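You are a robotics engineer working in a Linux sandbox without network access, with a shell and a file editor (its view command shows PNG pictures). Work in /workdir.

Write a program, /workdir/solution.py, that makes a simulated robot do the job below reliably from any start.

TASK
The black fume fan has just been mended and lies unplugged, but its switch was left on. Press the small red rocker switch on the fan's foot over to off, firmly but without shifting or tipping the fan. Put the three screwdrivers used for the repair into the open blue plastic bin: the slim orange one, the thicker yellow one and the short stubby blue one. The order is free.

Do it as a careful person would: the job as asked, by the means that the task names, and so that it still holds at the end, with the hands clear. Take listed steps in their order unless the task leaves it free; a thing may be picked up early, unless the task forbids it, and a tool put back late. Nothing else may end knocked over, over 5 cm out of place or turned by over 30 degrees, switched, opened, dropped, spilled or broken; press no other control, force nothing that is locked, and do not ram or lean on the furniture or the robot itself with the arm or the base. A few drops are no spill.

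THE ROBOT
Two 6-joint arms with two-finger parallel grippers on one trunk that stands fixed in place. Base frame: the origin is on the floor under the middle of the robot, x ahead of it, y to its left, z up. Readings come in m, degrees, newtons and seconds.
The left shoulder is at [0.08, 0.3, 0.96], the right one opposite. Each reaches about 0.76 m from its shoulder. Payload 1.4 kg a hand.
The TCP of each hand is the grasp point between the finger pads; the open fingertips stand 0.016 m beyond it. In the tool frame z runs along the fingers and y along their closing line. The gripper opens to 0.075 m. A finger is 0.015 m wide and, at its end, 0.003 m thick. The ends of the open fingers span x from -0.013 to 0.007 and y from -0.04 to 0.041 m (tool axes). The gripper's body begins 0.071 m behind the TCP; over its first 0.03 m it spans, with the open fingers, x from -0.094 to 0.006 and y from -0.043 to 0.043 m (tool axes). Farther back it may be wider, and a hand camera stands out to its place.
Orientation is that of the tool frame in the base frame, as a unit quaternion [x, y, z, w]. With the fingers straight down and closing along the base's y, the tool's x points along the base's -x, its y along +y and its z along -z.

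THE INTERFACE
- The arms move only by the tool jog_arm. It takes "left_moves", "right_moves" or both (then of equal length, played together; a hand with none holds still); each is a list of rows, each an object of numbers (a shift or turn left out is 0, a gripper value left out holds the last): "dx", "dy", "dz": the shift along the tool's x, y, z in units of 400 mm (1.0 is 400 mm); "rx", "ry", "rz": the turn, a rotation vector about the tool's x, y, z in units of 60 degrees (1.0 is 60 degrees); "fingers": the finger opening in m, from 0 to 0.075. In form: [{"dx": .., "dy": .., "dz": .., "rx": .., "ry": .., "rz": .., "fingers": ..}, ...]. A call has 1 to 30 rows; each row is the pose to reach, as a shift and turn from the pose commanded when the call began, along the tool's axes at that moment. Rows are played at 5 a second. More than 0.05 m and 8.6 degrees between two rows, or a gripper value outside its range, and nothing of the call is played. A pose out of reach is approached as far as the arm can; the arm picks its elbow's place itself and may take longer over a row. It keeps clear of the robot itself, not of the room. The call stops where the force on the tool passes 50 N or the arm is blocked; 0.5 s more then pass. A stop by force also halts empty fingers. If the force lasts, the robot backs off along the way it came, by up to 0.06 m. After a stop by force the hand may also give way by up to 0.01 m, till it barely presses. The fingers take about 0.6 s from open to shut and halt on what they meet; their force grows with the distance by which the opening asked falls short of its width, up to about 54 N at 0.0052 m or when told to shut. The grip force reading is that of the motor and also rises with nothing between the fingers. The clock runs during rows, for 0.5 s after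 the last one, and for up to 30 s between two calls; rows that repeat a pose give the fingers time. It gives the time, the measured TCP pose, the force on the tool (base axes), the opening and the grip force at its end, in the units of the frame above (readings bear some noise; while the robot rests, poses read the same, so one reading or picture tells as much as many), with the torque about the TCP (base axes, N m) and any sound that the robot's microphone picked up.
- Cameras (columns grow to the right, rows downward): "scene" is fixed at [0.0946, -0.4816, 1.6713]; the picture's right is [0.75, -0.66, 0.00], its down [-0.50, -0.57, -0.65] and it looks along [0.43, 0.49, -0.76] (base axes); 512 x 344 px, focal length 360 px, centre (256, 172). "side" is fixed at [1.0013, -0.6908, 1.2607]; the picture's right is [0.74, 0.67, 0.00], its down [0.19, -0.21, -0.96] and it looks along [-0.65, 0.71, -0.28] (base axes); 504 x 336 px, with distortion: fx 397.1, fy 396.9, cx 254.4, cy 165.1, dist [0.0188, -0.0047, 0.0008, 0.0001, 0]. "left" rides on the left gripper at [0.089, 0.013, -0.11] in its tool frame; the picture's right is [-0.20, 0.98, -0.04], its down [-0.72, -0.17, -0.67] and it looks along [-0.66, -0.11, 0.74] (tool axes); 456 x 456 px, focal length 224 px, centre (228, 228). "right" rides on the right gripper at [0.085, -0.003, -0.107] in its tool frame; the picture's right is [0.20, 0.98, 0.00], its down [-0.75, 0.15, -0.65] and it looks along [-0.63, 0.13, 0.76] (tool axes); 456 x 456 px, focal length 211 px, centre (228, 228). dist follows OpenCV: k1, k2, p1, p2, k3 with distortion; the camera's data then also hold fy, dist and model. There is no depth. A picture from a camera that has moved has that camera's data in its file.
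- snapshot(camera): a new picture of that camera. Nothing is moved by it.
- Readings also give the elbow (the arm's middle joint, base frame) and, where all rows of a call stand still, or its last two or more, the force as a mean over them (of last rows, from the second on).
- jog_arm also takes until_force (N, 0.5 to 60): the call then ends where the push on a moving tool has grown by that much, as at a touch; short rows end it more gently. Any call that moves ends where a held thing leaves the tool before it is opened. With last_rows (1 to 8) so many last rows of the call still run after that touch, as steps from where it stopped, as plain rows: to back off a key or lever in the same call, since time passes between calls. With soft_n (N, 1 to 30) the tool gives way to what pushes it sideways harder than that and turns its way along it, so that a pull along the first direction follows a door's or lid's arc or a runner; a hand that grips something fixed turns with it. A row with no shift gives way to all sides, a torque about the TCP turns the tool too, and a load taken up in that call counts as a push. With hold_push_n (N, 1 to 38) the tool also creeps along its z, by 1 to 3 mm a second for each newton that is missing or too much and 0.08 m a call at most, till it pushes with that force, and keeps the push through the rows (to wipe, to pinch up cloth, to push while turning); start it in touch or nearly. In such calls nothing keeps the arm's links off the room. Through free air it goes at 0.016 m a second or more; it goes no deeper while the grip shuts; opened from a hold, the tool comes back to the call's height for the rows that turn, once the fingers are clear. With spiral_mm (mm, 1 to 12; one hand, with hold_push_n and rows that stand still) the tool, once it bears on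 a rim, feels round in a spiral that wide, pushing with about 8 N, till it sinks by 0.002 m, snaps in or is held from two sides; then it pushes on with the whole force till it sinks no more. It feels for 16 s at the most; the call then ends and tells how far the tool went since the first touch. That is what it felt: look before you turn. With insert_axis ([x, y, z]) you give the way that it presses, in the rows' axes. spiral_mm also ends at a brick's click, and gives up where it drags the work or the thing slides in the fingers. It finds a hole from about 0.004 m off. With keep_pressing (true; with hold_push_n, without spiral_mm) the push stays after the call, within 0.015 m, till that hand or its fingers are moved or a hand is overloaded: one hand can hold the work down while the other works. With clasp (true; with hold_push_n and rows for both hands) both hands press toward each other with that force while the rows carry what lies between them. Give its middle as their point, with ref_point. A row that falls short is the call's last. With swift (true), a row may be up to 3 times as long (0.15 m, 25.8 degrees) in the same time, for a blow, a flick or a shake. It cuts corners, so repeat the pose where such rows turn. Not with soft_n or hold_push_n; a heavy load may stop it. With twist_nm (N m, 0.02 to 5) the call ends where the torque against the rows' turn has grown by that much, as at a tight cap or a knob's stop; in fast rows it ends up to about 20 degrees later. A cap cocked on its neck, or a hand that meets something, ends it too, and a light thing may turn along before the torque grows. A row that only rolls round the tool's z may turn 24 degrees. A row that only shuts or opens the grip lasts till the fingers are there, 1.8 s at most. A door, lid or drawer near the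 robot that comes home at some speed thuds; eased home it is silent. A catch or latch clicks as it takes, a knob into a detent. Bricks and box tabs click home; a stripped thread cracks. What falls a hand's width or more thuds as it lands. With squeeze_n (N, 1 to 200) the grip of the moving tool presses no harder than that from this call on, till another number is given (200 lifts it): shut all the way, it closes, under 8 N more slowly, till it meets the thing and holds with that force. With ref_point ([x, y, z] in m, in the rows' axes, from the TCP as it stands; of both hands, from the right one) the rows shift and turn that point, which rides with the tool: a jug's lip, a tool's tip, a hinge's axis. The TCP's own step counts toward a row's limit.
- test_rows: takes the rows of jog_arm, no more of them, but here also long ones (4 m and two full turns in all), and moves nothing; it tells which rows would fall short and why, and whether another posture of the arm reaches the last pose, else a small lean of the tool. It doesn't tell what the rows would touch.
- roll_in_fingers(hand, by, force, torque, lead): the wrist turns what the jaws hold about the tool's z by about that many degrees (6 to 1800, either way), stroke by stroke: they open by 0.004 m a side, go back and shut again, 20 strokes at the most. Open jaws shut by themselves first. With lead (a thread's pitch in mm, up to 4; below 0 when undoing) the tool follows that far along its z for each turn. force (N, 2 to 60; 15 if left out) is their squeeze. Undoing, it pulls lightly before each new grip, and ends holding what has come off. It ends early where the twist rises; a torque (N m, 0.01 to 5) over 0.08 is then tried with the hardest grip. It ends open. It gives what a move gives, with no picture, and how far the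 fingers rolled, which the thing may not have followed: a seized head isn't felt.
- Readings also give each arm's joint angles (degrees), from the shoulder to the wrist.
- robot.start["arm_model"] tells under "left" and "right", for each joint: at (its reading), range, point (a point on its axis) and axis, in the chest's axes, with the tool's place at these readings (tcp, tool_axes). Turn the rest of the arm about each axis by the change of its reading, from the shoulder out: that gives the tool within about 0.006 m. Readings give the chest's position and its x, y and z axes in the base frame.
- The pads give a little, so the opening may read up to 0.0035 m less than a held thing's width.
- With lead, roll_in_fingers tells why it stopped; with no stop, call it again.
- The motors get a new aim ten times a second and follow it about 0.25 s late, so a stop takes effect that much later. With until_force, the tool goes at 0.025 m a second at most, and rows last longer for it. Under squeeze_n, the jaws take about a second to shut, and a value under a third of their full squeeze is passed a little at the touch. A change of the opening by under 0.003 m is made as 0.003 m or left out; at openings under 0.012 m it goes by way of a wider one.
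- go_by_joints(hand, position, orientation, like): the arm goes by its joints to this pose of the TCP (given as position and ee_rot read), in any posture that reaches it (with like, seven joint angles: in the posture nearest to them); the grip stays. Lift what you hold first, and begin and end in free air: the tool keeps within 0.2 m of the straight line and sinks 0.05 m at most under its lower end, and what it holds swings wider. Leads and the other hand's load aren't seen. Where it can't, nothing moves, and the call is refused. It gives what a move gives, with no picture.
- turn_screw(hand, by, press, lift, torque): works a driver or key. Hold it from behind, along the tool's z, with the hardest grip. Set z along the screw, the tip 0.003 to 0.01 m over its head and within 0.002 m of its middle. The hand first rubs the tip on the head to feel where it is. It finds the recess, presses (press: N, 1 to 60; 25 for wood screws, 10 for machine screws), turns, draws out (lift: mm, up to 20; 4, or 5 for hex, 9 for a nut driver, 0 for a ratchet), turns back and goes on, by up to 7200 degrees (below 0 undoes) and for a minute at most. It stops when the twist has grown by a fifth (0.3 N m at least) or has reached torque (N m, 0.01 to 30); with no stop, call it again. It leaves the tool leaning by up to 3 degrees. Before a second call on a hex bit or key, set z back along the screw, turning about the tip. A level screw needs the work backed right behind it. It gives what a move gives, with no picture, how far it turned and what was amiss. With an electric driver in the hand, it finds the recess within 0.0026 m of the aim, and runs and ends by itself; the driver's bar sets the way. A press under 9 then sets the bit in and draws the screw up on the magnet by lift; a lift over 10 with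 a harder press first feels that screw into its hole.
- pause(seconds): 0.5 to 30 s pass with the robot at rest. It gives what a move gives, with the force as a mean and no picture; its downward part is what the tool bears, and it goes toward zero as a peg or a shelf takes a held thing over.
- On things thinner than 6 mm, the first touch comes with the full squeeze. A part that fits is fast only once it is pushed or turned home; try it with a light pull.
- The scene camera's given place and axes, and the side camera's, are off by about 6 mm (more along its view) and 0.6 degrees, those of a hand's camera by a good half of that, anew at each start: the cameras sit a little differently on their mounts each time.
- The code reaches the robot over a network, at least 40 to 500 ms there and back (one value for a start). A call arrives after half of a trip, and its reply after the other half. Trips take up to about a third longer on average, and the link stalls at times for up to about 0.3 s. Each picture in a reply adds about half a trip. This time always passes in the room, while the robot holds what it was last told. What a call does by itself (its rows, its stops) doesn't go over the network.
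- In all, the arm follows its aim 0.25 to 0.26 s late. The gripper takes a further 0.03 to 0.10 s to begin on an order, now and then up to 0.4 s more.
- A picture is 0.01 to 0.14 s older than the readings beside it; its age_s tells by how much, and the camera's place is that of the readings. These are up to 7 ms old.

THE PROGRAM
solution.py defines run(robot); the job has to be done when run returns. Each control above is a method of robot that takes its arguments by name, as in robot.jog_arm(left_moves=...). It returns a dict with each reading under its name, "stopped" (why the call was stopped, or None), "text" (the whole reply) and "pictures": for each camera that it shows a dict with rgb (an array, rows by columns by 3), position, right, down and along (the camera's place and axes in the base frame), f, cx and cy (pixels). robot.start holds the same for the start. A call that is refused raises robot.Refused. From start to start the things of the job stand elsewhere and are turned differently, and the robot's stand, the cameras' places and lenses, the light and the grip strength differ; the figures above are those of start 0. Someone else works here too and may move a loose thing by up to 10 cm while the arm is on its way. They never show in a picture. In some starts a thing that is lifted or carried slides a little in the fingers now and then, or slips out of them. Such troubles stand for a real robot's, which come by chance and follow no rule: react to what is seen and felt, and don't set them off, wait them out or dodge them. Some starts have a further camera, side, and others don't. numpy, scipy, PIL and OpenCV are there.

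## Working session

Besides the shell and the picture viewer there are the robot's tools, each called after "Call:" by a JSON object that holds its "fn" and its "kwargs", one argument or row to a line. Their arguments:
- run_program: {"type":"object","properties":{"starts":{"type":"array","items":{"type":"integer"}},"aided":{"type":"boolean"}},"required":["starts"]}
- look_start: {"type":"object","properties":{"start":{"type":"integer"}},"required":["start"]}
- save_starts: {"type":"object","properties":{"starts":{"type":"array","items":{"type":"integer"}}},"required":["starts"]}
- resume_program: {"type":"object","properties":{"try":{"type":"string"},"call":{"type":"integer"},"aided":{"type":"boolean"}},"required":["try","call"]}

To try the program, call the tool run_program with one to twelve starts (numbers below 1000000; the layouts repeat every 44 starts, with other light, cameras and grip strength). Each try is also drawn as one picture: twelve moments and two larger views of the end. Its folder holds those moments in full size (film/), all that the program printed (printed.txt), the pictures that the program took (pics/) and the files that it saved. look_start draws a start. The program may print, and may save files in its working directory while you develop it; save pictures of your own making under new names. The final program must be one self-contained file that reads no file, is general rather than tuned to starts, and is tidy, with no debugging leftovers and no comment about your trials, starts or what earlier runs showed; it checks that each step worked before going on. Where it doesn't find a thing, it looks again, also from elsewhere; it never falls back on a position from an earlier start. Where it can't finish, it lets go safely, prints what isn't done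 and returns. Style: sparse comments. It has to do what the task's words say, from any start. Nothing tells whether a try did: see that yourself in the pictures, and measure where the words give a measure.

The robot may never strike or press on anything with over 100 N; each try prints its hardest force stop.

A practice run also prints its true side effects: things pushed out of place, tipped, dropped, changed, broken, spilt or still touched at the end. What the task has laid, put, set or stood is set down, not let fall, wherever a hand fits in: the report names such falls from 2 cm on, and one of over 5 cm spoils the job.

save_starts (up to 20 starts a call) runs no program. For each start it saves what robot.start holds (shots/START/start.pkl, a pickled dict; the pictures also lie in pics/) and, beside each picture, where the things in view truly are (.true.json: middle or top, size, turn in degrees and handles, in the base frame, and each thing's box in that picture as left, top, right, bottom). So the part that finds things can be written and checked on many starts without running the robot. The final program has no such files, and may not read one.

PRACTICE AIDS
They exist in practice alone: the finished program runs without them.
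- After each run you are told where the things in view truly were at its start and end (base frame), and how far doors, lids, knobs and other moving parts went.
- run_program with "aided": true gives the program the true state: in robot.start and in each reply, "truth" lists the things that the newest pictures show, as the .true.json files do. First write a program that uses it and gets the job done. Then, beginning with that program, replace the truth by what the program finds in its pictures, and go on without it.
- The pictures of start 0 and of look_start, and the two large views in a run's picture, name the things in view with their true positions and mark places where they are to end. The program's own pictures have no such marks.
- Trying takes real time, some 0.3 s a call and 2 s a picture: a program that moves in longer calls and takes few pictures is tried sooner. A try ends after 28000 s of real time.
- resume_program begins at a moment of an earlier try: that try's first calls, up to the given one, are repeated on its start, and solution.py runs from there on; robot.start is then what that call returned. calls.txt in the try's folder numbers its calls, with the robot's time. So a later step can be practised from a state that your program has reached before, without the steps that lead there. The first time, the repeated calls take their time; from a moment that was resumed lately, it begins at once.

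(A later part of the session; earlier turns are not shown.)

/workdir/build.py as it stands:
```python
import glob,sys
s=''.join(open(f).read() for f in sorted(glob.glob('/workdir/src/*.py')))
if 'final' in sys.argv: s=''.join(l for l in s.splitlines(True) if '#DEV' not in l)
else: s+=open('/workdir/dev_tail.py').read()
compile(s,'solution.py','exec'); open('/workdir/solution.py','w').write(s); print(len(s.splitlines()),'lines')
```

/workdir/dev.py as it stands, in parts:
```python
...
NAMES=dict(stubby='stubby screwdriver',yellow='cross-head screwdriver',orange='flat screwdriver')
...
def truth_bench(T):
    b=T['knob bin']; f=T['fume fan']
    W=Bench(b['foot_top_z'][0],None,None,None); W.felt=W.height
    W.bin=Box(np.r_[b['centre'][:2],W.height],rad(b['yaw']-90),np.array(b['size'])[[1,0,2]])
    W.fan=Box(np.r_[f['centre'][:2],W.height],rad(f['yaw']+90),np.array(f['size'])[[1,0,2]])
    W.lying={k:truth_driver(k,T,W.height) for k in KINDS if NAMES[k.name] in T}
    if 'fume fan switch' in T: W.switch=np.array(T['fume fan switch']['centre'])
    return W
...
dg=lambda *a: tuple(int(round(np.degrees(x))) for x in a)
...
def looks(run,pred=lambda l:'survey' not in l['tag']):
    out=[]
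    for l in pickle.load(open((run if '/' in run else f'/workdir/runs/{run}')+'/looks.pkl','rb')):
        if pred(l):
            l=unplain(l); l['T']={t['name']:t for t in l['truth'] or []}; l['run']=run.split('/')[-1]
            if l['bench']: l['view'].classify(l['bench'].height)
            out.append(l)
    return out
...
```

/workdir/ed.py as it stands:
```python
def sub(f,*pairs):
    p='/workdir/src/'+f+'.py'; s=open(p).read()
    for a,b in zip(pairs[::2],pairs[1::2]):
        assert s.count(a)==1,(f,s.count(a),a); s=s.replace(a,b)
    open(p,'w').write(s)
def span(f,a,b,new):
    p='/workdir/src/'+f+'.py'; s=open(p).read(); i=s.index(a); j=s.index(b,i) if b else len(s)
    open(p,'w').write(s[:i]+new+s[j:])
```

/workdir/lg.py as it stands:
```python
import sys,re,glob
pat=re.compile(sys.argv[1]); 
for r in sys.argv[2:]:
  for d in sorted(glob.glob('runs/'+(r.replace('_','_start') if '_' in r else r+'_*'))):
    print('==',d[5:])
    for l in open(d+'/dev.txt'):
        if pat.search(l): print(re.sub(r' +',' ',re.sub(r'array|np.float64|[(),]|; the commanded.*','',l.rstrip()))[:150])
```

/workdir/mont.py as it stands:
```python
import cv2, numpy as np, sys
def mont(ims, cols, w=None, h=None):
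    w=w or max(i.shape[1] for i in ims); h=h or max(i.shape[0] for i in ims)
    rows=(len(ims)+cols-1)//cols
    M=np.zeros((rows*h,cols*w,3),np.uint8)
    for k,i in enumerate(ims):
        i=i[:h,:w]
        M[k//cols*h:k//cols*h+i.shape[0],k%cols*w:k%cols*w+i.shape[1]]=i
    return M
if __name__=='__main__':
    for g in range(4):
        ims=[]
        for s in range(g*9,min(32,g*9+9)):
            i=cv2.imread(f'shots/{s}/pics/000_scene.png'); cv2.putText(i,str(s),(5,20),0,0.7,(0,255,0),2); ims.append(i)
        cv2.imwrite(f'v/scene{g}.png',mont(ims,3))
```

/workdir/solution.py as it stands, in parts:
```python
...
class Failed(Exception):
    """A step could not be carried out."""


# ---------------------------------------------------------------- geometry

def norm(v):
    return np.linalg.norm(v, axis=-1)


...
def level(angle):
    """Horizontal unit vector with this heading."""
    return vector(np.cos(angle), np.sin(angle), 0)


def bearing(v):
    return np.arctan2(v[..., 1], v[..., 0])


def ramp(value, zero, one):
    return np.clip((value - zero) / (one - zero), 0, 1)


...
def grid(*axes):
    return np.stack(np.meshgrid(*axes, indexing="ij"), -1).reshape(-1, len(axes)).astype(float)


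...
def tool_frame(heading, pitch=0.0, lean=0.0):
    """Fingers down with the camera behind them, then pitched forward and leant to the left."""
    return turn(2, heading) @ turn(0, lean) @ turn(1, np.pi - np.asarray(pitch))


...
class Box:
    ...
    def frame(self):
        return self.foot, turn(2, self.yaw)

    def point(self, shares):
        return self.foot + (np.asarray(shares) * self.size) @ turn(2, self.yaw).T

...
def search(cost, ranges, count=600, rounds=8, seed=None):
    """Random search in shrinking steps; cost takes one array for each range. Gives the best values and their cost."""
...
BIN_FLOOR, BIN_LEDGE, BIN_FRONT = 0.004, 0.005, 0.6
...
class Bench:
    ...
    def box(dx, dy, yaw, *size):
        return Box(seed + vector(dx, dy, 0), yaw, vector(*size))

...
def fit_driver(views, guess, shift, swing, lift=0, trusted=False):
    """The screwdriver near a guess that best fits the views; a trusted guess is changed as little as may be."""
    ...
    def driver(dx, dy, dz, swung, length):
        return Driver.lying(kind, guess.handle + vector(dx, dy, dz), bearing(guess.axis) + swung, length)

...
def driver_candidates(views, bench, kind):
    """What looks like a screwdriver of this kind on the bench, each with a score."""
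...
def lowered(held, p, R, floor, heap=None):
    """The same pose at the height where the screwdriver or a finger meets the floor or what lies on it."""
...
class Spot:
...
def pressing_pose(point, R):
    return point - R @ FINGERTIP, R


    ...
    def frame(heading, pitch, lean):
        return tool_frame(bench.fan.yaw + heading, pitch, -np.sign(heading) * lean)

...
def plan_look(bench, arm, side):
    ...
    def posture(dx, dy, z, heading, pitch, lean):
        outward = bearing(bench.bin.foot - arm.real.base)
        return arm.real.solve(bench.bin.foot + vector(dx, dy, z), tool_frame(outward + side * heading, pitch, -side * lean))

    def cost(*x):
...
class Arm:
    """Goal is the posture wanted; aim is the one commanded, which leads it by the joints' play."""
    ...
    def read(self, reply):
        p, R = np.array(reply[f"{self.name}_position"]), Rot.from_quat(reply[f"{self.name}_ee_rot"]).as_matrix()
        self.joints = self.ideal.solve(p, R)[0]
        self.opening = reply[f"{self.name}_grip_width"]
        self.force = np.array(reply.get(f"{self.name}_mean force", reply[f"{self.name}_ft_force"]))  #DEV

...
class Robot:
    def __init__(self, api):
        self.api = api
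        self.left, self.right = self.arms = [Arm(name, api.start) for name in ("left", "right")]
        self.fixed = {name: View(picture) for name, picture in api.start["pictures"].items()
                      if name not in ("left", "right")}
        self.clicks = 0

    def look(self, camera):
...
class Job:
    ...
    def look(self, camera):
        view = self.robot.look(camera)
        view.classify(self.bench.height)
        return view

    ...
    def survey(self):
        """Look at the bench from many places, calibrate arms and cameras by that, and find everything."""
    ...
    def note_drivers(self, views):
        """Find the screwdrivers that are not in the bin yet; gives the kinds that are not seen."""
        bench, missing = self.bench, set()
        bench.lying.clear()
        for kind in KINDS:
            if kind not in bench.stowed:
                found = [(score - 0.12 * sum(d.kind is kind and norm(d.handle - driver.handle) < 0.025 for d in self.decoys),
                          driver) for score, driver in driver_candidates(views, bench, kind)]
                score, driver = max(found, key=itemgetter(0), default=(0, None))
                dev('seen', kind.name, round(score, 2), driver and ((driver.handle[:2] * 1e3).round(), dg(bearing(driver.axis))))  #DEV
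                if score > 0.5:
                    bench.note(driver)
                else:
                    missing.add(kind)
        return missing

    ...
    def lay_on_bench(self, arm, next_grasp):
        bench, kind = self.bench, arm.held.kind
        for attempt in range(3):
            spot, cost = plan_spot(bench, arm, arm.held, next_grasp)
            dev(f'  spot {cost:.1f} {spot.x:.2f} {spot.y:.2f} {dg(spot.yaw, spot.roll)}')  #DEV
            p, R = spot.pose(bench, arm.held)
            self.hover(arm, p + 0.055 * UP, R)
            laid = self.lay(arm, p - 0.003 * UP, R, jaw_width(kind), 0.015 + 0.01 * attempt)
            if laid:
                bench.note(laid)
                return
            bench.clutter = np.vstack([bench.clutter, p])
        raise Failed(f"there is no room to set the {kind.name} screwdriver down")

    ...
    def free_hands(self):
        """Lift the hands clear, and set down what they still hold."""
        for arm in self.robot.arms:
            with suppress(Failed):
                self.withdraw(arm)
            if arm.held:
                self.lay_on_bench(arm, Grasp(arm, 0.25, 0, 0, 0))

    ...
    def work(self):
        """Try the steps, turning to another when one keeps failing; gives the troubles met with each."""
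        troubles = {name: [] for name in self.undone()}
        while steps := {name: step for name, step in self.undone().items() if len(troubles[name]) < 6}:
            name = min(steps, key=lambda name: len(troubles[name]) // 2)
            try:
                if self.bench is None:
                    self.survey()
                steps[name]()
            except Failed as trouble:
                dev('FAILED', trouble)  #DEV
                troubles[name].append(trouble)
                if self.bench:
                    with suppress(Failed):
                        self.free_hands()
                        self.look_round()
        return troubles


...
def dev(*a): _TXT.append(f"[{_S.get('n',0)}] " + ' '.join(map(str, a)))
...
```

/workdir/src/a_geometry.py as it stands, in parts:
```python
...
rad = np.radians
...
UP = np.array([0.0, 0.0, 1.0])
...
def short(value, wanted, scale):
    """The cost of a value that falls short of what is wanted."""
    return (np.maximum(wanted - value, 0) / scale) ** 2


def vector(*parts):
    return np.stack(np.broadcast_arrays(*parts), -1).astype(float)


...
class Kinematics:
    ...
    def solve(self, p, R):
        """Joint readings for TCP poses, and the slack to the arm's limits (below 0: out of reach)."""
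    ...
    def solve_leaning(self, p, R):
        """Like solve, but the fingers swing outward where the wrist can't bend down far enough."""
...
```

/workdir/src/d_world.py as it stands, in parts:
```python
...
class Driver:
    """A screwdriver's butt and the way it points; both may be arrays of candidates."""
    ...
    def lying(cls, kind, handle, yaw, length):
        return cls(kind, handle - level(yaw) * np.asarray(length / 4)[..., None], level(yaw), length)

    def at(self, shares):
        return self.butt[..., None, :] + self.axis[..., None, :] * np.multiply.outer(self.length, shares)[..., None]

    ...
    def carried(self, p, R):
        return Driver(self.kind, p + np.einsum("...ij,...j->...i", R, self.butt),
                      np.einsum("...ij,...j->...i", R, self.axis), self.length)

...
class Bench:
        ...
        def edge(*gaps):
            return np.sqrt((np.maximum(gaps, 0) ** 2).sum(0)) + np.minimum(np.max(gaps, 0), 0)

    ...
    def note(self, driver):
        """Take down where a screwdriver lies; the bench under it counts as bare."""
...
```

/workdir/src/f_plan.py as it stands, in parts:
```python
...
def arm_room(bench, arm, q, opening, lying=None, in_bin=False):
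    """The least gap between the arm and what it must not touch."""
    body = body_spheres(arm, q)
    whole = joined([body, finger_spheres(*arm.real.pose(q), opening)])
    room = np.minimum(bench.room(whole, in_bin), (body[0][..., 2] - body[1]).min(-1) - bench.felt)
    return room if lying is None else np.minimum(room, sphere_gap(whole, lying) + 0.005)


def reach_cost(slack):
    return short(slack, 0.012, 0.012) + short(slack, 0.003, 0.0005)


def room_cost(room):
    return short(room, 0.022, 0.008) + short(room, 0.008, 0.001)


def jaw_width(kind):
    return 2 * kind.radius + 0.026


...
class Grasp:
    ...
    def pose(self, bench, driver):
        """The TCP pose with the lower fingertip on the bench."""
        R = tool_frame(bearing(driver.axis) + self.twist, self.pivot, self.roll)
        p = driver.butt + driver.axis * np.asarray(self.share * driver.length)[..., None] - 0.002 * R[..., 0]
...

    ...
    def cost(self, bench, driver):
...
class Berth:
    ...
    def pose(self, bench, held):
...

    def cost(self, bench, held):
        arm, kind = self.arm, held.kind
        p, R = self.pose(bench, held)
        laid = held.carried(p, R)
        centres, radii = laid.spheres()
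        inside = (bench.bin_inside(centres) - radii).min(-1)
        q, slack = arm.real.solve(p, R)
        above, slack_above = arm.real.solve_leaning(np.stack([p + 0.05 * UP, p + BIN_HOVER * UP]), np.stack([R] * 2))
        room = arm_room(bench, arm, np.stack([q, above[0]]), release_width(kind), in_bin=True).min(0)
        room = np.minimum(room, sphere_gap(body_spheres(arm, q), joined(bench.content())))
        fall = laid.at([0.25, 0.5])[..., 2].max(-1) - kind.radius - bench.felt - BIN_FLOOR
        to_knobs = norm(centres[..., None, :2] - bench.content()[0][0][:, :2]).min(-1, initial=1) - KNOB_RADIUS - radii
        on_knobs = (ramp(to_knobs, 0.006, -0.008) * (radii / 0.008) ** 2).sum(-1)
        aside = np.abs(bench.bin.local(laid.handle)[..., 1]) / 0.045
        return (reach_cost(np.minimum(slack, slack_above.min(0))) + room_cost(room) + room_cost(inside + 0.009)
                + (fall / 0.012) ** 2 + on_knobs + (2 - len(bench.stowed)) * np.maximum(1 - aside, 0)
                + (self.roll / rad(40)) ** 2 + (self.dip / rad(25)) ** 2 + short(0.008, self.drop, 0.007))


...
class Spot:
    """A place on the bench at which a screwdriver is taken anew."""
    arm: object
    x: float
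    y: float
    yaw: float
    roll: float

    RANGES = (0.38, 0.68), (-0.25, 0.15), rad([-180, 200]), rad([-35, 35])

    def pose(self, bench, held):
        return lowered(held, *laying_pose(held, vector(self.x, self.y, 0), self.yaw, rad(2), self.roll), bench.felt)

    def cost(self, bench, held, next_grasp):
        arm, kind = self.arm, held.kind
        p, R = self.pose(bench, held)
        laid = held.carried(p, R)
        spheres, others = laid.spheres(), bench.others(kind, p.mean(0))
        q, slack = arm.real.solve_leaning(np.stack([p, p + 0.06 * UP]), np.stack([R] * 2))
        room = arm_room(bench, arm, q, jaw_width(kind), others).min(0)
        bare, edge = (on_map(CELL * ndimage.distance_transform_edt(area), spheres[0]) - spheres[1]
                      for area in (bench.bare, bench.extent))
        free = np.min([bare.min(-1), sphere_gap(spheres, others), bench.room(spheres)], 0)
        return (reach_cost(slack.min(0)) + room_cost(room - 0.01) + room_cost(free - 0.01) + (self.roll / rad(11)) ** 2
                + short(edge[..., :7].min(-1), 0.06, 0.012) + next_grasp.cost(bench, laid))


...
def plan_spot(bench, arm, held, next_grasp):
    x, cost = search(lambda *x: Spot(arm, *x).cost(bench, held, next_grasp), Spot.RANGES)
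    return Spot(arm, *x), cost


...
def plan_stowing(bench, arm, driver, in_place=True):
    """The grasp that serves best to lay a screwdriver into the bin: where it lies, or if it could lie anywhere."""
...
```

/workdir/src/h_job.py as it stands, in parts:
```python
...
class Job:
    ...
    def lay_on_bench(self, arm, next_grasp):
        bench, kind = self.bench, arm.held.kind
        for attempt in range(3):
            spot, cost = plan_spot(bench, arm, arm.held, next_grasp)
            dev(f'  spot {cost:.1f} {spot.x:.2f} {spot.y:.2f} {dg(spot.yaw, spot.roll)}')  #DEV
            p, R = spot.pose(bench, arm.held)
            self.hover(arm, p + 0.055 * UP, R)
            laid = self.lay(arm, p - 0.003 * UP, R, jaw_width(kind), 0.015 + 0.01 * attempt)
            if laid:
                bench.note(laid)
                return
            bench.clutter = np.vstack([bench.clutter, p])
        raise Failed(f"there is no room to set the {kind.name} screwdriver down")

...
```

```bash
cd /workdir && cat lk.py; OMP_NUM_THREADS=1 python lk.py 024_47:170-208; cat > t28.py <<'E'
from dev import *
r,rg=sys.argv[1].split(':'); a,b=map(int,rg.split('-'))
for l in looks(r.replace('_','_start')):
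    if a<=l['n']<=b:
        v=l['view']; t=l['T'].get(NAMES[sys.argv[2]])
        h=v.arm and v.arm.held and v.arm.held.carried(v.tcp,v.tool)
        print(l['n'],l['tag'][-20:],t and {k:t[k] for k in t if k in('centre','yaw','foot_top_z','size')},h and (h.at([0,.5,1])*1e3).round().tolist())
E
OMP_NUM_THREADS=1 python t28.py 024_47:170-208 orange
```

```text
from dev import *
ims=[]
for arg in sys.argv[1:]:
  run,ns=arg.split(':'); R=[tuple(map(int,(x+'-'+x).split('-')[:2])) for x in ns.split(',')]
  for l in looks(run.replace('_','_start'),lambda l:any(a<=l['n']<=b for a,b in R)):
    v=l['view']; B=l['bench']
    if B is None: ims.append(full(v,f"{l['n']}",300)); continue
    D=list(B.lying.values())+[d.carried(*B.bin.frame) for d in B.stowed.values()]
    if v.arm and v.arm.held: D.append(v.arm.held.carried(v.tcp,v.tool))
    ims.append(full(v,f"{run} {l['n']} {l['tag'].split('/')[-1]}",300,[B.bin],[d.at([0,d.kind.collar,1]) for d in D if (d.handle-v.eye)@v.axes[:,2]>.05],pts=[B.switch]+([] if B.knobs is None else list(B.content()[0][0]))))
show(ims,min(5,len(ims)))
172 ow/pick/straddle/aim {'centre': [0.734, 0.055, 0.805], 'size': [0.158, 0.021, 0.017], 'yaw': 58.0, 'foot_top_z': [0.793, 0.816]} None
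182 tow/lay_on_bench/lay {'centre': [0.532, -0.038, 0.816], 'size': [0.158, 0.021, 0.017], 'yaw': -58.0, 'foot_top_z': [0.787, 0.846]} [[490.0, 32.0, 835.0], [526.0, -32.0, 820.0], [563.0, -95.0, 805.0]]
184 tow/lay_on_bench/lay {'centre': [0.533, -0.037, 0.852], 'size': [0.158, 0.021, 0.017], 'yaw': -58.0, 'foot_top_z': [0.822, 0.882]} [[490.0, 33.0, 871.0], [527.0, -30.0, 855.0], [564.0, -93.0, 839.0]]
189 tow/lay_on_bench/lay {'centre': [0.5, -0.016, 0.828], 'size': [0.158, 0.021, 0.017], 'yaw': -59.0, 'foot_top_z': [0.794, 0.863]} [[460.0, 52.0, 854.0], [495.0, -9.0, 829.0], [530.0, -70.0, 803.0]]
191 tow/lay_on_bench/lay {'centre': [0.5, -0.016, 0.851], 'size': [0.158, 0.021, 0.017], 'yaw': -59.0, 'foot_top_z': [0.816, 0.886]} [[459.0, 52.0, 877.0], [495.0, -8.0, 851.0], [530.0, -68.0, 825.0]]
196 tow/lay_on_bench/lay {'centre': [0.533, -0.003, 0.833], 'size': [0.158, 0.021, 0.017], 'yaw': 129.0, 'foot_top_z': [0.791, 0.875]} [[576.0, -54.0, 869.0], [536.0, -1.0, 834.0], [496.0, 51.0, 799.0]]
198 tow/lay_on_bench/lay {'centre': [0.531, -0.005, 0.833], 'size': [0.158, 0.021, 0.017], 'yaw': 129.0, 'foot_top_z': [0.791, 0.876]} [[574.0, -57.0, 870.0], [534.0, -4.0, 835.0], [494.0, 49.0, 799.0]]
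205 nds/lay_on_bench/lay {'centre': [0.496, -0.038, 0.81], 'size': [0.158, 0.021, 0.017], 'yaw': 61.0, 'foot_top_z': [0.801, 0.819]} [[459.0, -102.0, 807.0], [498.0, -38.0, 804.0], [538.0, 25.0, 800.0]]
208 nds/lay_on_bench/lay {'centre': [0.496, -0.038, 0.805], 'size': [0.158, 0.021, 0.017], 'yaw': 62.0, 'foot_top_z': [0.793, 0.816]} None
```

View /workdir/v/a.png

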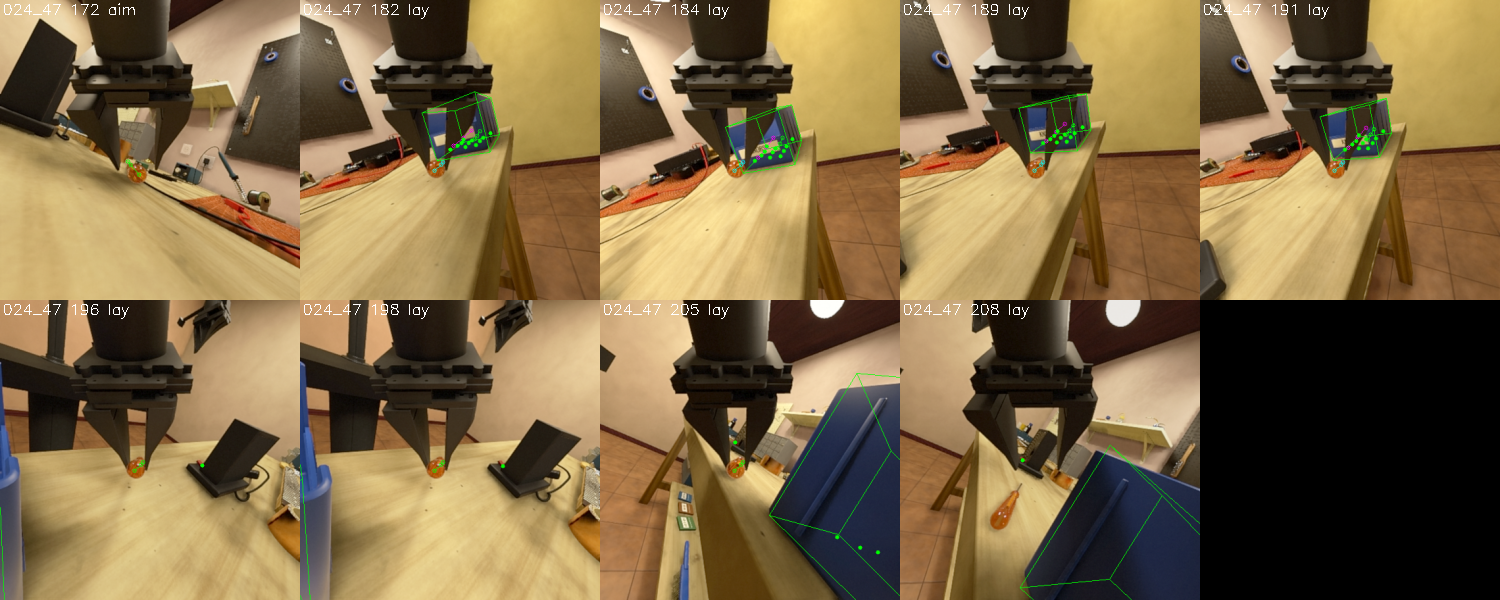

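```bash
cd /workdir && cat > t29.py <<'E'
from dev import *
import re
for d in sorted(glob.glob('runs/02[234]_*')):
  if not os.path.exists(d+'/looks.pkl'): continue
  last=-99
  for l in looks(d,lambda l:l['tag'].endswith('lay_on_bench/lay')):
    v=l['view']; a=v.arm
    if a.held and l['n']>last+25:
        last=l['n']; B=l['bench']
        R_=next(m['view'].arm for m in looks(d,lambda m:'look_into_bin' in m['tag'] and m['n']<60))
        dr=Driver.lying(a.held.kind,vector(.5,0,B.felt+a.held.kind.radius),0,a.held.length)
        ideal=plan_stowing(B,R_,dr,False)[0]
        s,c=plan_spot(B,a,a.held,ideal); p,R=s.pose(B,a.held)
        q=a.real.solve_leaning(p,R)[0]; h=a.held.carried(*a.real.pose(q))
        print(d[5:],l['n'],a.name,a.held.kind.name,'%.1f next %.1f'%(c,ideal.cost(B,a.held.carried(p,R))),'%.2f %.2f'%(s.x,s.y),dg(s.yaw,s.roll),'dip',dg(-np.arcsin(h.axis[2])))
E
OMP_NUM_THREADS=1 python t29.py > o1.txt &
sleep 5; cd /workdir; cat > e.py <<'E'
from ed import *
sub('f_plan','''        q, slack = arm.real.solve_leaning(np.stack([p, p + 0.06 * UP]), np.stack([R] * 2))
        room = arm_room(bench, arm, q, jaw_width(kind), others).min(0)
''','''        q, slack = arm.real.solve(p, R)
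        above, slack_above = arm.real.solve_leaning(p + 0.06 * UP, R)
        room = arm_room(bench, arm, np.stack([q, above]), jaw_width(kind), others).min(0)
''','''        return (reach_cost(slack.min(0)) + room_cost(room - 0.01) + room_cost(free - 0.01) + (self.roll / rad(11)) ** 2
                + short(edge[..., :7].min(-1), 0.06, 0.012) + next_grasp.cost(bench, laid))
''','''        return (reach_cost(np.minimum(slack, slack_above)) + room_cost(room - 0.01) + room_cost(free - 0.01)
                + short(edge[..., :7].min(-1), 0.06, 0.012) + (self.roll / rad(11)) ** 2
                + 20 * np.log1p(next_grasp.cost(bench, laid) / 20))
''')
E
python e.py;  OMP_NUM_THREADS=1 python t29.py > o2.txt; wait; paste -d'|' o1.txt <(cut -d' ' -f5- o2.txt)
```

```text
022_start10 117 right yellow 0.3 next 0.3 0.58 -0.08 (64, 0) dip (2,)|0.3 next 0.3 0.58 -0.08 (64, 0) dip (2,)
022_start11 146 right orange 2.6 next 0.2 0.49 -0.10 (-64, -12) dip (8,)|11.9 next 0.2 0.54 -0.03 (36, -31) dip (2,)
022_start12 61 left stubby 0.6 next 0.3 0.50 0.01 (-84, -1) dip (-8,)|3.2 next 0.5 0.50 0.01 (-84, 16) dip (2,)
022_start12 196 left yellow 24.2 next 6.1 0.50 -0.04 (60, 1) dip (10,)|29.2 next 2.9 0.51 -0.06 (50, -31) dip (2,)
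022_start12 297 left orange 0.4 next 0.2 0.51 -0.02 (-86, 1) dip (2,)|0.4 next 0.2 0.50 -0.02 (-83, 1) dip (2,)
022_start13 129 right yellow 0.7 next 0.2 0.51 -0.14 (130, 2) dip (6,)|0.6 next 0.2 0.51 -0.14 (129, -1) dip (2,)
022_start55 207 left orange 1.4 next 0.1 0.50 -0.01 (56, 9) dip (8,)|13.2 next 0.0 0.53 -0.14 (-39, 27) dip (2,)
022_start6 92 right stubby 0.8 next 0.8 0.49 0.07 (-112, 0) dip (2,)|0.8 next 0.8 0.48 0.00 (-113, 0) dip (2,)
022_start6 148 right stubby 0.8 next 0.8 0.47 -0.01 (-131, 0) dip (2,)|0.8 next 0.8 0.47 -0.01 (-117, 0) dip (2,)
022_start7 111 right yellow 1.3 next 1.3 0.50 -0.11 (122, 0) dip (2,)|1.3 next 1.3 0.49 -0.07 (119, 0) dip (2,)
022_start8 111 right yellow 0.2 next 0.2 0.48 -0.02 (-68, 0) dip (10,)|0.4 next 0.3 0.49 -0.03 (-58, 4) dip (2,)
022_start8 175 left orange 0.1 next 0.1 0.46 -0.05 (-85, 0) dip (2,)|0.1 next 0.1 0.51 -0.07 (-38, 0) dip (2,)
023_start15 69 left stubby 1.7 next 0.3 0.47 0.04 (147, 6) dip (2,)|1.2 next 0.2 0.48 0.04 (155, -2) dip (2,)
023_start15 191 left orange 0.2 next 0.2 0.47 -0.03 (-94, 0) dip (2,)|0.2 next 0.2 0.47 -0.03 (-98, 0) dip (2,)
023_start18 183 left orange 0.3 next 0.3 0.50 -0.12 (-85, 0) dip (2,)|0.3 next 0.3 0.46 -0.05 (-84, 0) dip (2,)
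023_start19 190 right orange 0.3 next 0.3 0.50 -0.06 (99, 0) dip (2,)|0.3 next 0.3 0.52 -0.18 (-63, 0) dip (2,)
023_start20 70 left stubby 4.8 next 0.1 0.46 -0.07 (-89, -4) dip (-9,)|7.1 next 0.1 0.46 -0.07 (-90, 21) dip (2,)
023_start20 169 right yellow 0.2 next 0.2 0.58 -0.10 (0, 0) dip (2,)|0.2 next 0.2 0.57 -0.09 (-7, 0) dip (2,)
023_start22 114 right yellow 0.0 next 0.0 0.51 -0.17 (-44, 0) dip (2,)|0.0 next 0.0 0.51 -0.18 (-39, 0) dip (2,)
023_start23 100 right yellow 0.7 next 0.7 0.54 -0.12 (-73, 0) dip (4,)|0.7 next 0.7 0.53 -0.14 (-63, 0) dip (2,)
023_start24 78 right stubby 0.0 next 0.0 0.47 -0.02 (135, 0) dip (2,)|0.0 next 0.0 0.48 -0.02 (110, 0) dip (2,)
023_start24 149 right yellow 0.2 next 0.2 0.47 -0.00 (117, 0) dip (2,)|0.2 next 0.2 0.53 -0.21 (-48, 0) dip (2,)
023_start25 170 right orange 0.0 next 0.0 0.48 -0.10 (-73, 0) dip (2,)|0.0 next 0.0 0.49 -0.10 (-65, 0) dip (2,)
023_start29 62 left stubby 0.1 next 0.1 0.45 -0.00 (-52, 0) dip (-5,)|0.1 next 0.1 0.45 0.05 (-68, 0) dip (2,)
023_start29 167 left yellow 0.0 next 0.0 0.49 -0.04 (-50, 0) dip (2,)|0.0 next 0.0 0.46 -0.01 (-69, 0) dip (2,)
023_start29 239 left orange 0.4 next 0.4 0.50 0.08 (58, 0) dip (2,)|0.4 next 0.4 0.50 0.02 (32, 0) dip (2,)
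024_start28 110 right yellow 3.6 next 0.5 0.43 -0.02 (-70, -7) dip (11,)|5.0 next 1.1 0.45 0.03 (-41, 6) dip (2,)
024_start28 180 left orange 0.3 next 0.3 0.43 0.01 (-103, 0) dip (2,)|0.3 next 0.3 0.42 0.01 (-99, 0) dip (2,)
024_start31 105 right yellow 0.2 next 0.2 0.46 -0.07 (120, 0) dip (2,)|0.2 next 0.2 0.48 -0.11 (-68, 0) dip (2,)
024_start44 119 right yellow 0.0 next 0.0 0.52 -0.10 (-68, 0) dip (5,)|0.0 next 0.0 0.53 -0.12 (-48, 0) dip (2,)
024_start44 186 left orange 0.6 next 0.6 0.49 -0.05 (108, 0) dip (2,)|0.5 next 0.6 0.49 -0.05 (108, 0) dip (2,)
024_start45 65 left stubby 2.6 next 1.0 0.51 -0.04 (82, -1) dip (2,)|2.8 next 1.0 0.50 -0.04 (83, 0) dip (2,)
024_start45 134 right yellow 24.4 next 5.2 0.49 -0.00 (-68, -35) dip (20,)|126.6 next 6831.1 0.51 0.01 (-54, 19) dip (2,)
024_start45 209 left orange 1.6 next 1.6 0.53 0.02 (-110, 0) dip (-3,)|2.2 next 1.6 0.55 0.02 (-178, -2) dip (2,)
024_start47 112 right yellow 4.4 next 0.5 0.51 -0.03 (-68, 0) dip (7,)|5.9 next 0.7 0.51 -0.04 (-66, 11) dip (2,)
024_start47 182 right orange 5.2 next 0.5 0.51 -0.04 (-62, -10) dip (9,)|12.5 next 1.4 0.53 -0.07 (-33, -14) dip (2,)
024_start48 75 left stubby 0.1 next 0.1 0.47 -0.11 (-61, 0) dip (2,)|0.1 next 0.1 0.46 -0.10 (-71, 0) dip (2,)
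024_start48 145 right yellow 0.0 next 0.0 0.53 -0.19 (-25, 0) dip (2,)|0.0 next 0.0 0.51 -0.16 (-51, 0) dip (2,)
024_start53 69 left stubby 3.0 next 0.7 0.55 -0.11 (119, -3) dip (2,)|3.0 next 0.7 0.55 -0.11 (118, -2) dip (2,)
024_start53 127 right stubby 0.9 next 0.6 0.55 -0.15 (134, 2) dip (2,)|1.0 next 0.6 0.55 -0.14 (131, 1) dip (2,)
024_start53 200 right yellow 3.6 next 0.1 0.54 -0.13 (-76, 0) dip (7,)|3.5 next 0.5 0.52 -0.04 (99, 0) dip (2,)
```

```bash
cd /workdir && grep -n "log1p" src/f_plan.py; cat > e.py <<'E'
from ed import *
sub('f_plan','''    y: float
    yaw: float
    roll: float

    RANGES = (0.38, 0.68), (-0.25, 0.15), rad([-180, 200]), rad([-35, 35])
''','''    y: float
    yaw: float
    dip: float
    roll: float

    RANGES = (0.38, 0.68), (-0.25, 0.15), rad([-180, 200]), rad([-15, 15]), rad([-35, 35])
''','self.yaw, rad(2), self.roll), bench.felt)','self.yaw, self.dip, self.roll), bench.felt)',
'''(self.roll / rad(11)) ** 2
                + 20 *''','''(self.roll / rad(11)) ** 2
                + ((self.dip - rad(2)) * held.length / 0.009) ** 2 + 20 *''')
sub('h_job',"{dg(spot.yaw, spot.roll)}","{dg(spot.yaw, spot.dip, spot.roll)}")
sub('f_plan',"next_grasp), Spot.RANGES)","next_grasp), Spot.RANGES, 1200)")
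E
python e.py;  OMP_NUM_THREADS=1 python t29.py > o2.txt; paste -d'|' o1.txt <(cut -d' ' -f5- o2.txt) | awk -F'|' '{split($2,a," "); if (a[1]>1.5) print}'
```

```text
177:                + 20 * np.log1p(next_grasp.cost(bench, laid) / 20))
022_start11 146 right orange 2.6 next 0.2 0.49 -0.10 (-64, -12) dip (8,)|1.9 next 0.3 0.56 -0.06 (-3, -2) dip (6,)
022_start12 61 left stubby 0.6 next 0.3 0.50 0.01 (-84, -1) dip (-8,)|3.6 next 0.5 0.50 0.01 (-84, 11) dip (-5,)
022_start13 129 right yellow 0.7 next 0.2 0.51 -0.14 (130, 2) dip (6,)|4.2 next 0.4 0.52 -0.15 (-51, 3) dip (3,)
023_start20 70 left stubby 4.8 next 0.1 0.46 -0.07 (-89, -4) dip (-9,)|6.5 next 0.4 0.48 -0.07 (-92, 22) dip (-4,)
024_start45 134 right yellow 24.4 next 5.2 0.49 -0.00 (-68, -35) dip (20,)|125.9 next 3848.3 0.51 0.00 (-57, 17) dip (13,)
024_start47 112 right yellow 4.4 next 0.5 0.51 -0.03 (-68, 0) dip (7,)|4.5 next 0.8 0.52 -0.03 (-66, 12) dip (2,)
024_start47 182 right orange 5.2 next 0.5 0.51 -0.04 (-62, -10) dip (9,)|7.3 next 0.8 0.52 -0.05 (-59, 10) dip (6,)
024_start53 200 right yellow 3.6 next 0.1 0.54 -0.13 (-76, 0) dip (7,)|3.5 next 0.5 0.52 -0.04 (99, 0) dip (2,)
```

```bash
cd /workdir && python lg.py 'direct|spot|down|berth|grip' 024_45; cat > t30.py <<'E'
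from dev import *
d=sys.argv[1].replace('_','_start'); n=int(sys.argv[2])
l=looks(d,lambda l:l['n']==n)[0]; v=l['view']; a=v.arm; B=l['bench']
R_=next(m['view'].arm for m in looks(d,lambda m:'look_into_bin' in m['tag'] and m['n']<60))
dr=Driver.lying(a.held.kind,vector(.5,0,B.felt+a.held.kind.radius),0,a.held.length)
for i in range(8):
    ideal,c0,_=plan_stowing(B,R_,dr,False)
    s,c=plan_spot(B,a,a.held,ideal); p,R=s.pose(B,a.held)
    print('%.1f'%c0,dg(ideal.pivot,ideal.twist),'%.1f next %.1f'%(c,ideal.cost(B,a.held.carried(p,R))),'%.2f %.2f'%(s.x,s.y),dg(s.yaw,s.dip,s.roll), 'then %.1f'%plan_stowing(B,R_,B.note(a.held.carried(p,R)))[1]); B.lying.pop(a.held.kind)
E
OMP_NUM_THREADS=1 python t30.py 024_45 134
```

```text
== 024_start45
[38] stubby direct 15.3 0.28 23 -18 0 ideal 4.7 -11 0 easy left 0.4 0.27 -18 -4 3
[57] grip 31.8 of 32.3 [ 2.1 -0.3 5.7]
[59] spot 2.2 0.50 0.02 -80 -3
[64] down 7 [ 0.7 -0.5 6.7] 31.2
[68] stubby direct 8.0 0.23 -25 10 0 ideal 5.2 8 0 easy left 0.1 0.22 12 1 0
[82] grip 31.5 of 33.0 [ 1.1 -0.3 5.8]
[84] berth 4.4 -0.8 -0.4 7 -11 -16 5
[92] berth 4.1 -0.7 -0.4 8 -12 -16 4
[103] down 3 [ 0.1 -0.3 2.8] 30.9
[112] yellow direct 36.3 0.18 40 4 0 ideal 15.7 45 180 easy right 2.4 0.14 43 -5 1
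[127] grip 25.2 of 26.0 [5.2 2.7 4.7]
[129] spot 25.3 0.49 -0.01 -65 -29
[133] down 10 [ 9.5 -2.2 10. ] 24.9
[137] yellow direct 21.9 0.23 14 10 0 ideal 16.9 44 180 easy left 0.1 0.15 8 0 0
[152] grip 27.6 of 25.8 [-0.4 0.7 4.3]
[154] berth 17.7 -0.5 -0.2 -2 2 -9 -6
[161] berth 17.6 -0.5 -0.2 -5 1 -8 -8
[173] down -2 [-0.2 -1.3 -2.3] 27.0
[182] orange direct 2124.2 0.15 45 -18 0 ideal 26.4 40 180 easy left 6.2 0.16 48 18 196
[200] grip 15.9 of 18.6 [ 3.7 -1.1 4.9]
[202] spot 1.3 0.51 -0.01 -114 0
[208] down 9 [1.1 1.8 9.1] 15.6
[212] orange direct 26.7 0.15 42 -10 180 ideal 25.4 -9 0 easy left 0.6 0.32 -8 -8 184
[228] grip 20.7 of 18.8 [-0.2 1.2 4.9]
[230] berth 20.6 0.6 -0.9 186 5 31 7
[237] berth 21.2 0.6 -0.9 185 7 28 7
[248] down 0 [-1.6 -1.5 -0.3] 20.4
17.8 (41, 180) 129.1 next 8263.5 0.51 0.01 (-55, 4, 19) then 19.5
15.2 (43, 180) 123.4 next 4645.3 0.51 -0.00 (-57, 9, 18) then 19.0
17.3 (44, 180) 131.1 next 8990.5 0.52 0.00 (-56, 6, 19) then 19.6
14.9 (45, 180) 127.3 next 7188.6 0.51 0.01 (-55, 6, 18) then 19.1
14.9 (45, 180) 123.9 next 3777.6 0.51 -0.00 (-56, 12, 17) then 19.0
14.9 (44, 180) 126.3 next 6139.2 0.51 0.01 (-55, 7, 18) then 20.5
15.1 (44, 180) 125.8 next 3793.6 0.51 0.00 (-57, 13, 18) then 23.3
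14.8 (45, 180) 123.6 next 4584.8 0.51 0.00 (-56, 10, 18) then 20.9
```

```bash
cd /workdir && cat > e.py <<'E'
from ed import *
sub('h_job','''        for attempt in range(3):
            spot, cost = plan_spot(bench, arm, arm.held, next_grasp)
            dev(f'  spot {cost:.1f} {spot.x:.2f} {spot.y:.2f} {dg(spot.yaw, spot.dip, spot.roll)}')  #DEV
            p, R = spot.pose(bench, arm.held)
''','''        for shortfall in (0.015, 0.025, 0.045):
            p, R = plan_spot(bench, arm, arm.held, next_grasp).pose(bench, arm.held)
''','jaw_width(kind), 0.015 + 0.01 * attempt)','jaw_width(kind), shortfall)',
'''                    self.survey()
                steps[name]()
            except Failed as trouble:
''','''                    self.survey()
                self.free_hands()
                steps[name]()
            except TROUBLES as trouble:
''','''                if self.bench:
                    with suppress(Failed):
''','''                if self.bench:
                    with suppress(*TROUBLES):
''',
"dev('FAILED', trouble)","dev('FAILED', trouble, '' if isinstance(trouble, Failed) else _tb.format_exc())")
sub('f_plan','''    x, cost = search(lambda *x: Spot(arm, *x).cost(bench, held, next_grasp), Spot.RANGES, 1200)
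    return Spot(arm, *x), cost
''','''    x, _ = search(lambda *x: Spot(arm, *x).cost(bench, held, next_grasp), Spot.RANGES, 1200)
    dev(f'  spot {_:.1f} {x[0]:.2f} {x[1]:.2f} {dg(*x[2:])}')  #DEV
    return Spot(arm, *x)
''')
sub('a_geometry','''    """A step could not be carried out."""
''','''    """A step could not be carried out."""


TROUBLES = Failed, ValueError  # a fit raises the latter when a picture gives it nothing to go by
''')
E
python e.py; python build.py final; python -m pyflakes solution.py 2>&1 | head -3; awk 'length>120{print FILENAME":"NR": "length}' solution.py | wc -l; awk '{print length}' solution.py | sort -n | tail -3; cat > unused.py <<'E'
import ast,collections
src=open('solution.py').read(); t=ast.parse(src)
loads=collections.Counter(n.id for n in ast.walk(t) if isinstance(n,ast.Name) and isinstance(n.ctx,ast.Load))
al=collections.Counter(n.attr for n in ast.walk(t) if isinstance(n,ast.Attribute) and isinstance(n.ctx,ast.Load))
import builtins
defined=set(dir(builtins))
for n in ast.walk(t):
    if isinstance(n,(ast.FunctionDef,ast.ClassDef)):
        defined.add(n.name)
        if not loads[n.name] and not al[n.name] and n.name not in('run','__init__'): print('def',n.name)
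    if isinstance(n,ast.alias):
        defined.add(n.asname or n.name)
        if not loads[n.asname or n.name]: print('import',n.name)
    if isinstance(n,ast.arg): defined.add(n.arg)
    if isinstance(n,ast.Name) and isinstance(n.ctx,ast.Store):
        defined.add(n.id)
        if not loads[n.id] and n.id!='_': print('name',n.id,n.lineno)
    if isinstance(n,ast.Attribute) and isinstance(n.ctx,ast.Store) and not al[n.attr]: print('attr',n.attr,n.lineno)
    if isinstance(n,ast.FunctionDef):
        L={m.id for m in ast.walk(n) if isinstance(m,ast.Name) and isinstance(m.ctx,ast.Load)}
        for m in ast.walk(n):
            if isinstance(m,ast.Name) and isinstance(m.ctx,ast.Store) and m.id not in L and m.id!='_': print('local',n.name,m.id)
        for a in n.args.args:
            if a.arg not in L and a.arg!='self': print('arg',n.name,a.arg)
print('undefined',set(loads)-defined)
E
python unused.py; awk 'length>120{print NR": "$0}' solution.py
```

```text
1688 lines
python3.13: No module named pyflakes
15
125
125
128
name foot 100
name collar 438
name grip 439
name butt 458
name bin 516
name wall 520
name pivot 939
name RANGES 943
name across 996
name drop 1000
name RANGES 1002
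name RANGES 1041
attr left 1223
undefined {'refusal'}
306:             "orange": ramp(redder, 0.12, 0.33) * ramp(redder - 0.3 * yellower, 1.1, 0.75) * ramp(yellower, -0.35, -0.15),
411:         x -= np.linalg.solve(A.T @ (A * weight[:, None]) + np.diag(spread ** -2), A.T @ (weight * miss) + x / spread ** 2)
659:         points = box.point(grid([0.5], np.linspace(-0.3, 0.3, 9), np.linspace(0, 0.2, 4) + (0.25 if outside > 0 else 0.7)))
760:         outward = np.cos(angle)[:, None] * np.cross(side, rays)[..., own, :] + np.sin(angle)[:, None] * side[..., own, :]
768:     within, around = (colour[..., part].sum(-1) / np.maximum((seen[..., part] > 0).sum(-1), 0.7 * wanted[..., part].sum(-1))
776:     lanes = np.array([driver.at(np.linspace(0.62, 0.96, 10)) + offset * side for offset in (-0.006, -0.001, 0.001, 0.006)])
828:     tried = Driver.lying(driver.kind, driver.handle + shifts * (1, 1, 0), bearing(driver.axis) + shifts[:, 2], driver.length)
1010:         return lowered(held, p, R, bench.felt + BIN_FLOOR + np.maximum(self.drop, 0), (centres - 0.005 * UP, radii + 0.005))
1117:         q, slack = arm.real.solve(*pressing_pose(bench.switch + 0.008 * level(bench.fan.yaw), frame(heading, pitch, lean)))
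1134:         return arm.real.solve(bench.bin.foot + vector(dx, dy, z), tool_frame(outward + side * heading, pitch, -side * lean))
1154:     ways = np.stack([arm.goal + 0 * raises[:, 0], arm.goal - raises[:, 0], goal - raises[:, 1], goal + 0 * raises[:, 0]], 1)
1155:     q = np.concatenate([np.linspace(ways[:, k], ways[:, k + 1], count, axis=1) for k, count in enumerate((10, 30, 10))], 1)
1389:             views += [robot.look(camera) for camera in [arm.name for arm in stop] + ([] if views else list(robot.fixed))]
1405:                 found = [(score - 0.12 * sum(d.kind is kind and norm(d.handle - driver.handle) < 0.025 for d in self.decoys),
1515:         seen = fit_driver(views, known, 0.015, rad(8), 0.01, trusted=True) if close else fit_driver(views, known, 0.03, rad(25))
```

```bash
cd /workdir && cat > e.py <<'E'
from ed import *
sub('b_views','''            "orange": ramp(redder, 0.12, 0.33) * ramp(redder - 0.3 * yellower, 1.1, 0.75) * ramp(yellower, -0.35, -0.15),
''','''            "orange": (ramp(redder, 0.12, 0.33) * ramp(redder - 0.3 * yellower, 1.1, 0.75)
                       * ramp(yellower, -0.35, -0.15)),
''')
sub('c_calibrate','''        x -= np.linalg.solve(A.T @ (A * weight[:, None]) + np.diag(spread ** -2), A.T @ (weight * miss) + x / spread ** 2)
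''','''        curvature = A.T @ (A * weight[:, None]) + np.diag(spread ** -2)
        x -= np.linalg.solve(curvature, A.T @ (weight * miss) + x / spread ** 2)
''')
sub('e_find','''        points = box.point(grid([0.5], np.linspace(-0.3, 0.3, 9), np.linspace(0, 0.2, 4) + (0.25 if outside > 0 else 0.7)))
''','''        heights = np.linspace(0, 0.2, 4) + (0.25 if outside > 0 else 0.7)
        points = box.point(grid([0.5], np.linspace(-0.3, 0.3, 9), heights))
''','''        outward = np.cos(angle)[:, None] * np.cross(side, rays)[..., own, :] + np.sin(angle)[:, None] * side[..., own, :]
''','''        ahead = np.cross(side, rays)
        outward = np.cos(angle)[:, None] * ahead[..., own, :] + np.sin(angle)[:, None] * side[..., own, :]
''','''    within, around = (colour[..., part].sum(-1) / np.maximum((seen[..., part] > 0).sum(-1), 0.7 * wanted[..., part].sum(-1))
                      for part in (gap < 0, gap > 0))
''','''    within, around = (colour @ part / np.maximum((seen > 0) @ part, 0.7 * (wanted @ part))
                      for part in (1.0 * (gap < 0), 1.0 * (gap > 0)))
''','''    lanes = np.array([driver.at(np.linspace(0.62, 0.96, 10)) + offset * side for offset in (-0.006, -0.001, 0.001, 0.006)])
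''','''    shaft = driver.at(np.linspace(0.62, 0.96, 10))
    lanes = np.array([shaft + offset * side for offset in (-0.006, -0.001, 0.001, 0.006)])
''','''    tried = Driver.lying(driver.kind, driver.handle + shifts * (1, 1, 0), bearing(driver.axis) + shifts[:, 2], driver.length)
''','''    handles, yaws = driver.handle + shifts * (1, 1, 0), bearing(driver.axis) + shifts[:, 2]
    tried = Driver.lying(driver.kind, handles, yaws, driver.length)
''')
sub('f_plan','''        return lowered(held, p, R, bench.felt + BIN_FLOOR + np.maximum(self.drop, 0), (centres - 0.005 * UP, radii + 0.005))
''','''        floor = bench.felt + BIN_FLOOR + np.maximum(self.drop, 0)
        return lowered(held, p, R, floor, (centres - 0.005 * UP, radii + 0.005))
''','''        q, slack = arm.real.solve(*pressing_pose(bench.switch + 0.008 * level(bench.fan.yaw), frame(heading, pitch, lean)))
''','''        far_end = bench.switch + 0.008 * level(bench.fan.yaw)
        q, slack = arm.real.solve(*pressing_pose(far_end, frame(heading, pitch, lean)))
''','''        outward = bearing(bench.bin.foot - arm.real.base)
        return arm.real.solve(bench.bin.foot + vector(dx, dy, z), tool_frame(outward + side * heading, pitch, -side * lean))
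''','''        R = tool_frame(bearing(bench.bin.foot - arm.real.base) + side * heading, pitch, -side * lean)
        return arm.real.solve(bench.bin.foot + vector(dx, dy, z), R)
''','''    ways = np.stack([arm.goal + 0 * raises[:, 0], arm.goal - raises[:, 0], goal - raises[:, 1], goal + 0 * raises[:, 0]], 1)
    q = np.concatenate([np.linspace(ways[:, k], ways[:, k + 1], count, axis=1) for k, count in enumerate((10, 30, 10))], 1)
''','''    ways = np.stack(np.broadcast_arrays(arm.goal, arm.goal - raises[:, 0], goal - raises[:, 1], goal), 1)
    q = np.hstack([np.linspace(ways[:, k], ways[:, k + 1], count, axis=1) for k, count in enumerate((10, 30, 10))])
''')
sub('g_robot','''        self.left, self.right = self.arms = [Arm(name, api.start) for name in ("left", "right")]
''','''        self.right = Arm("right", api.start)
        self.arms = Arm("left", api.start), self.right
''')
sub('h_job','''            views += [robot.look(camera) for camera in [arm.name for arm in stop] + ([] if views else list(robot.fixed))]
''','''            cameras = [arm.name for arm in stop] + ([] if views else list(robot.fixed))
            views += [robot.look(camera) for camera in cameras]
''','''        bench, missing = self.bench, set()
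        bench.lying.clear()
''','''        def doubt(driver):
            return 0.12 * sum(d.kind is driver.kind and norm(d.handle - driver.handle) < 0.025 for d in self.decoys)

        bench, missing = self.bench, set()
        bench.lying.clear()
''','''                found = [(score - 0.12 * sum(d.kind is kind and norm(d.handle - driver.handle) < 0.025 for d in self.decoys),
                          driver) for score, driver in driver_candidates(views, bench, kind)]
''','''                found = [(score - doubt(driver), driver) for score, driver in driver_candidates(views, bench, kind)]
''','''        seen = fit_driver(views, known, 0.015, rad(8), 0.01, trusted=True) if close else fit_driver(views, known, 0.03, rad(25))
''','''        leeway = (0.015, rad(8), 0.01) if close else (0.03, rad(25))
        seen = fit_driver(views, known, *leeway, trusted=close)
''')
E
python e.py; python build.py final; awk 'length>120{print NR": "$0}' solution.py; python build.py
```

```text
1701 lines
1787 lines
```

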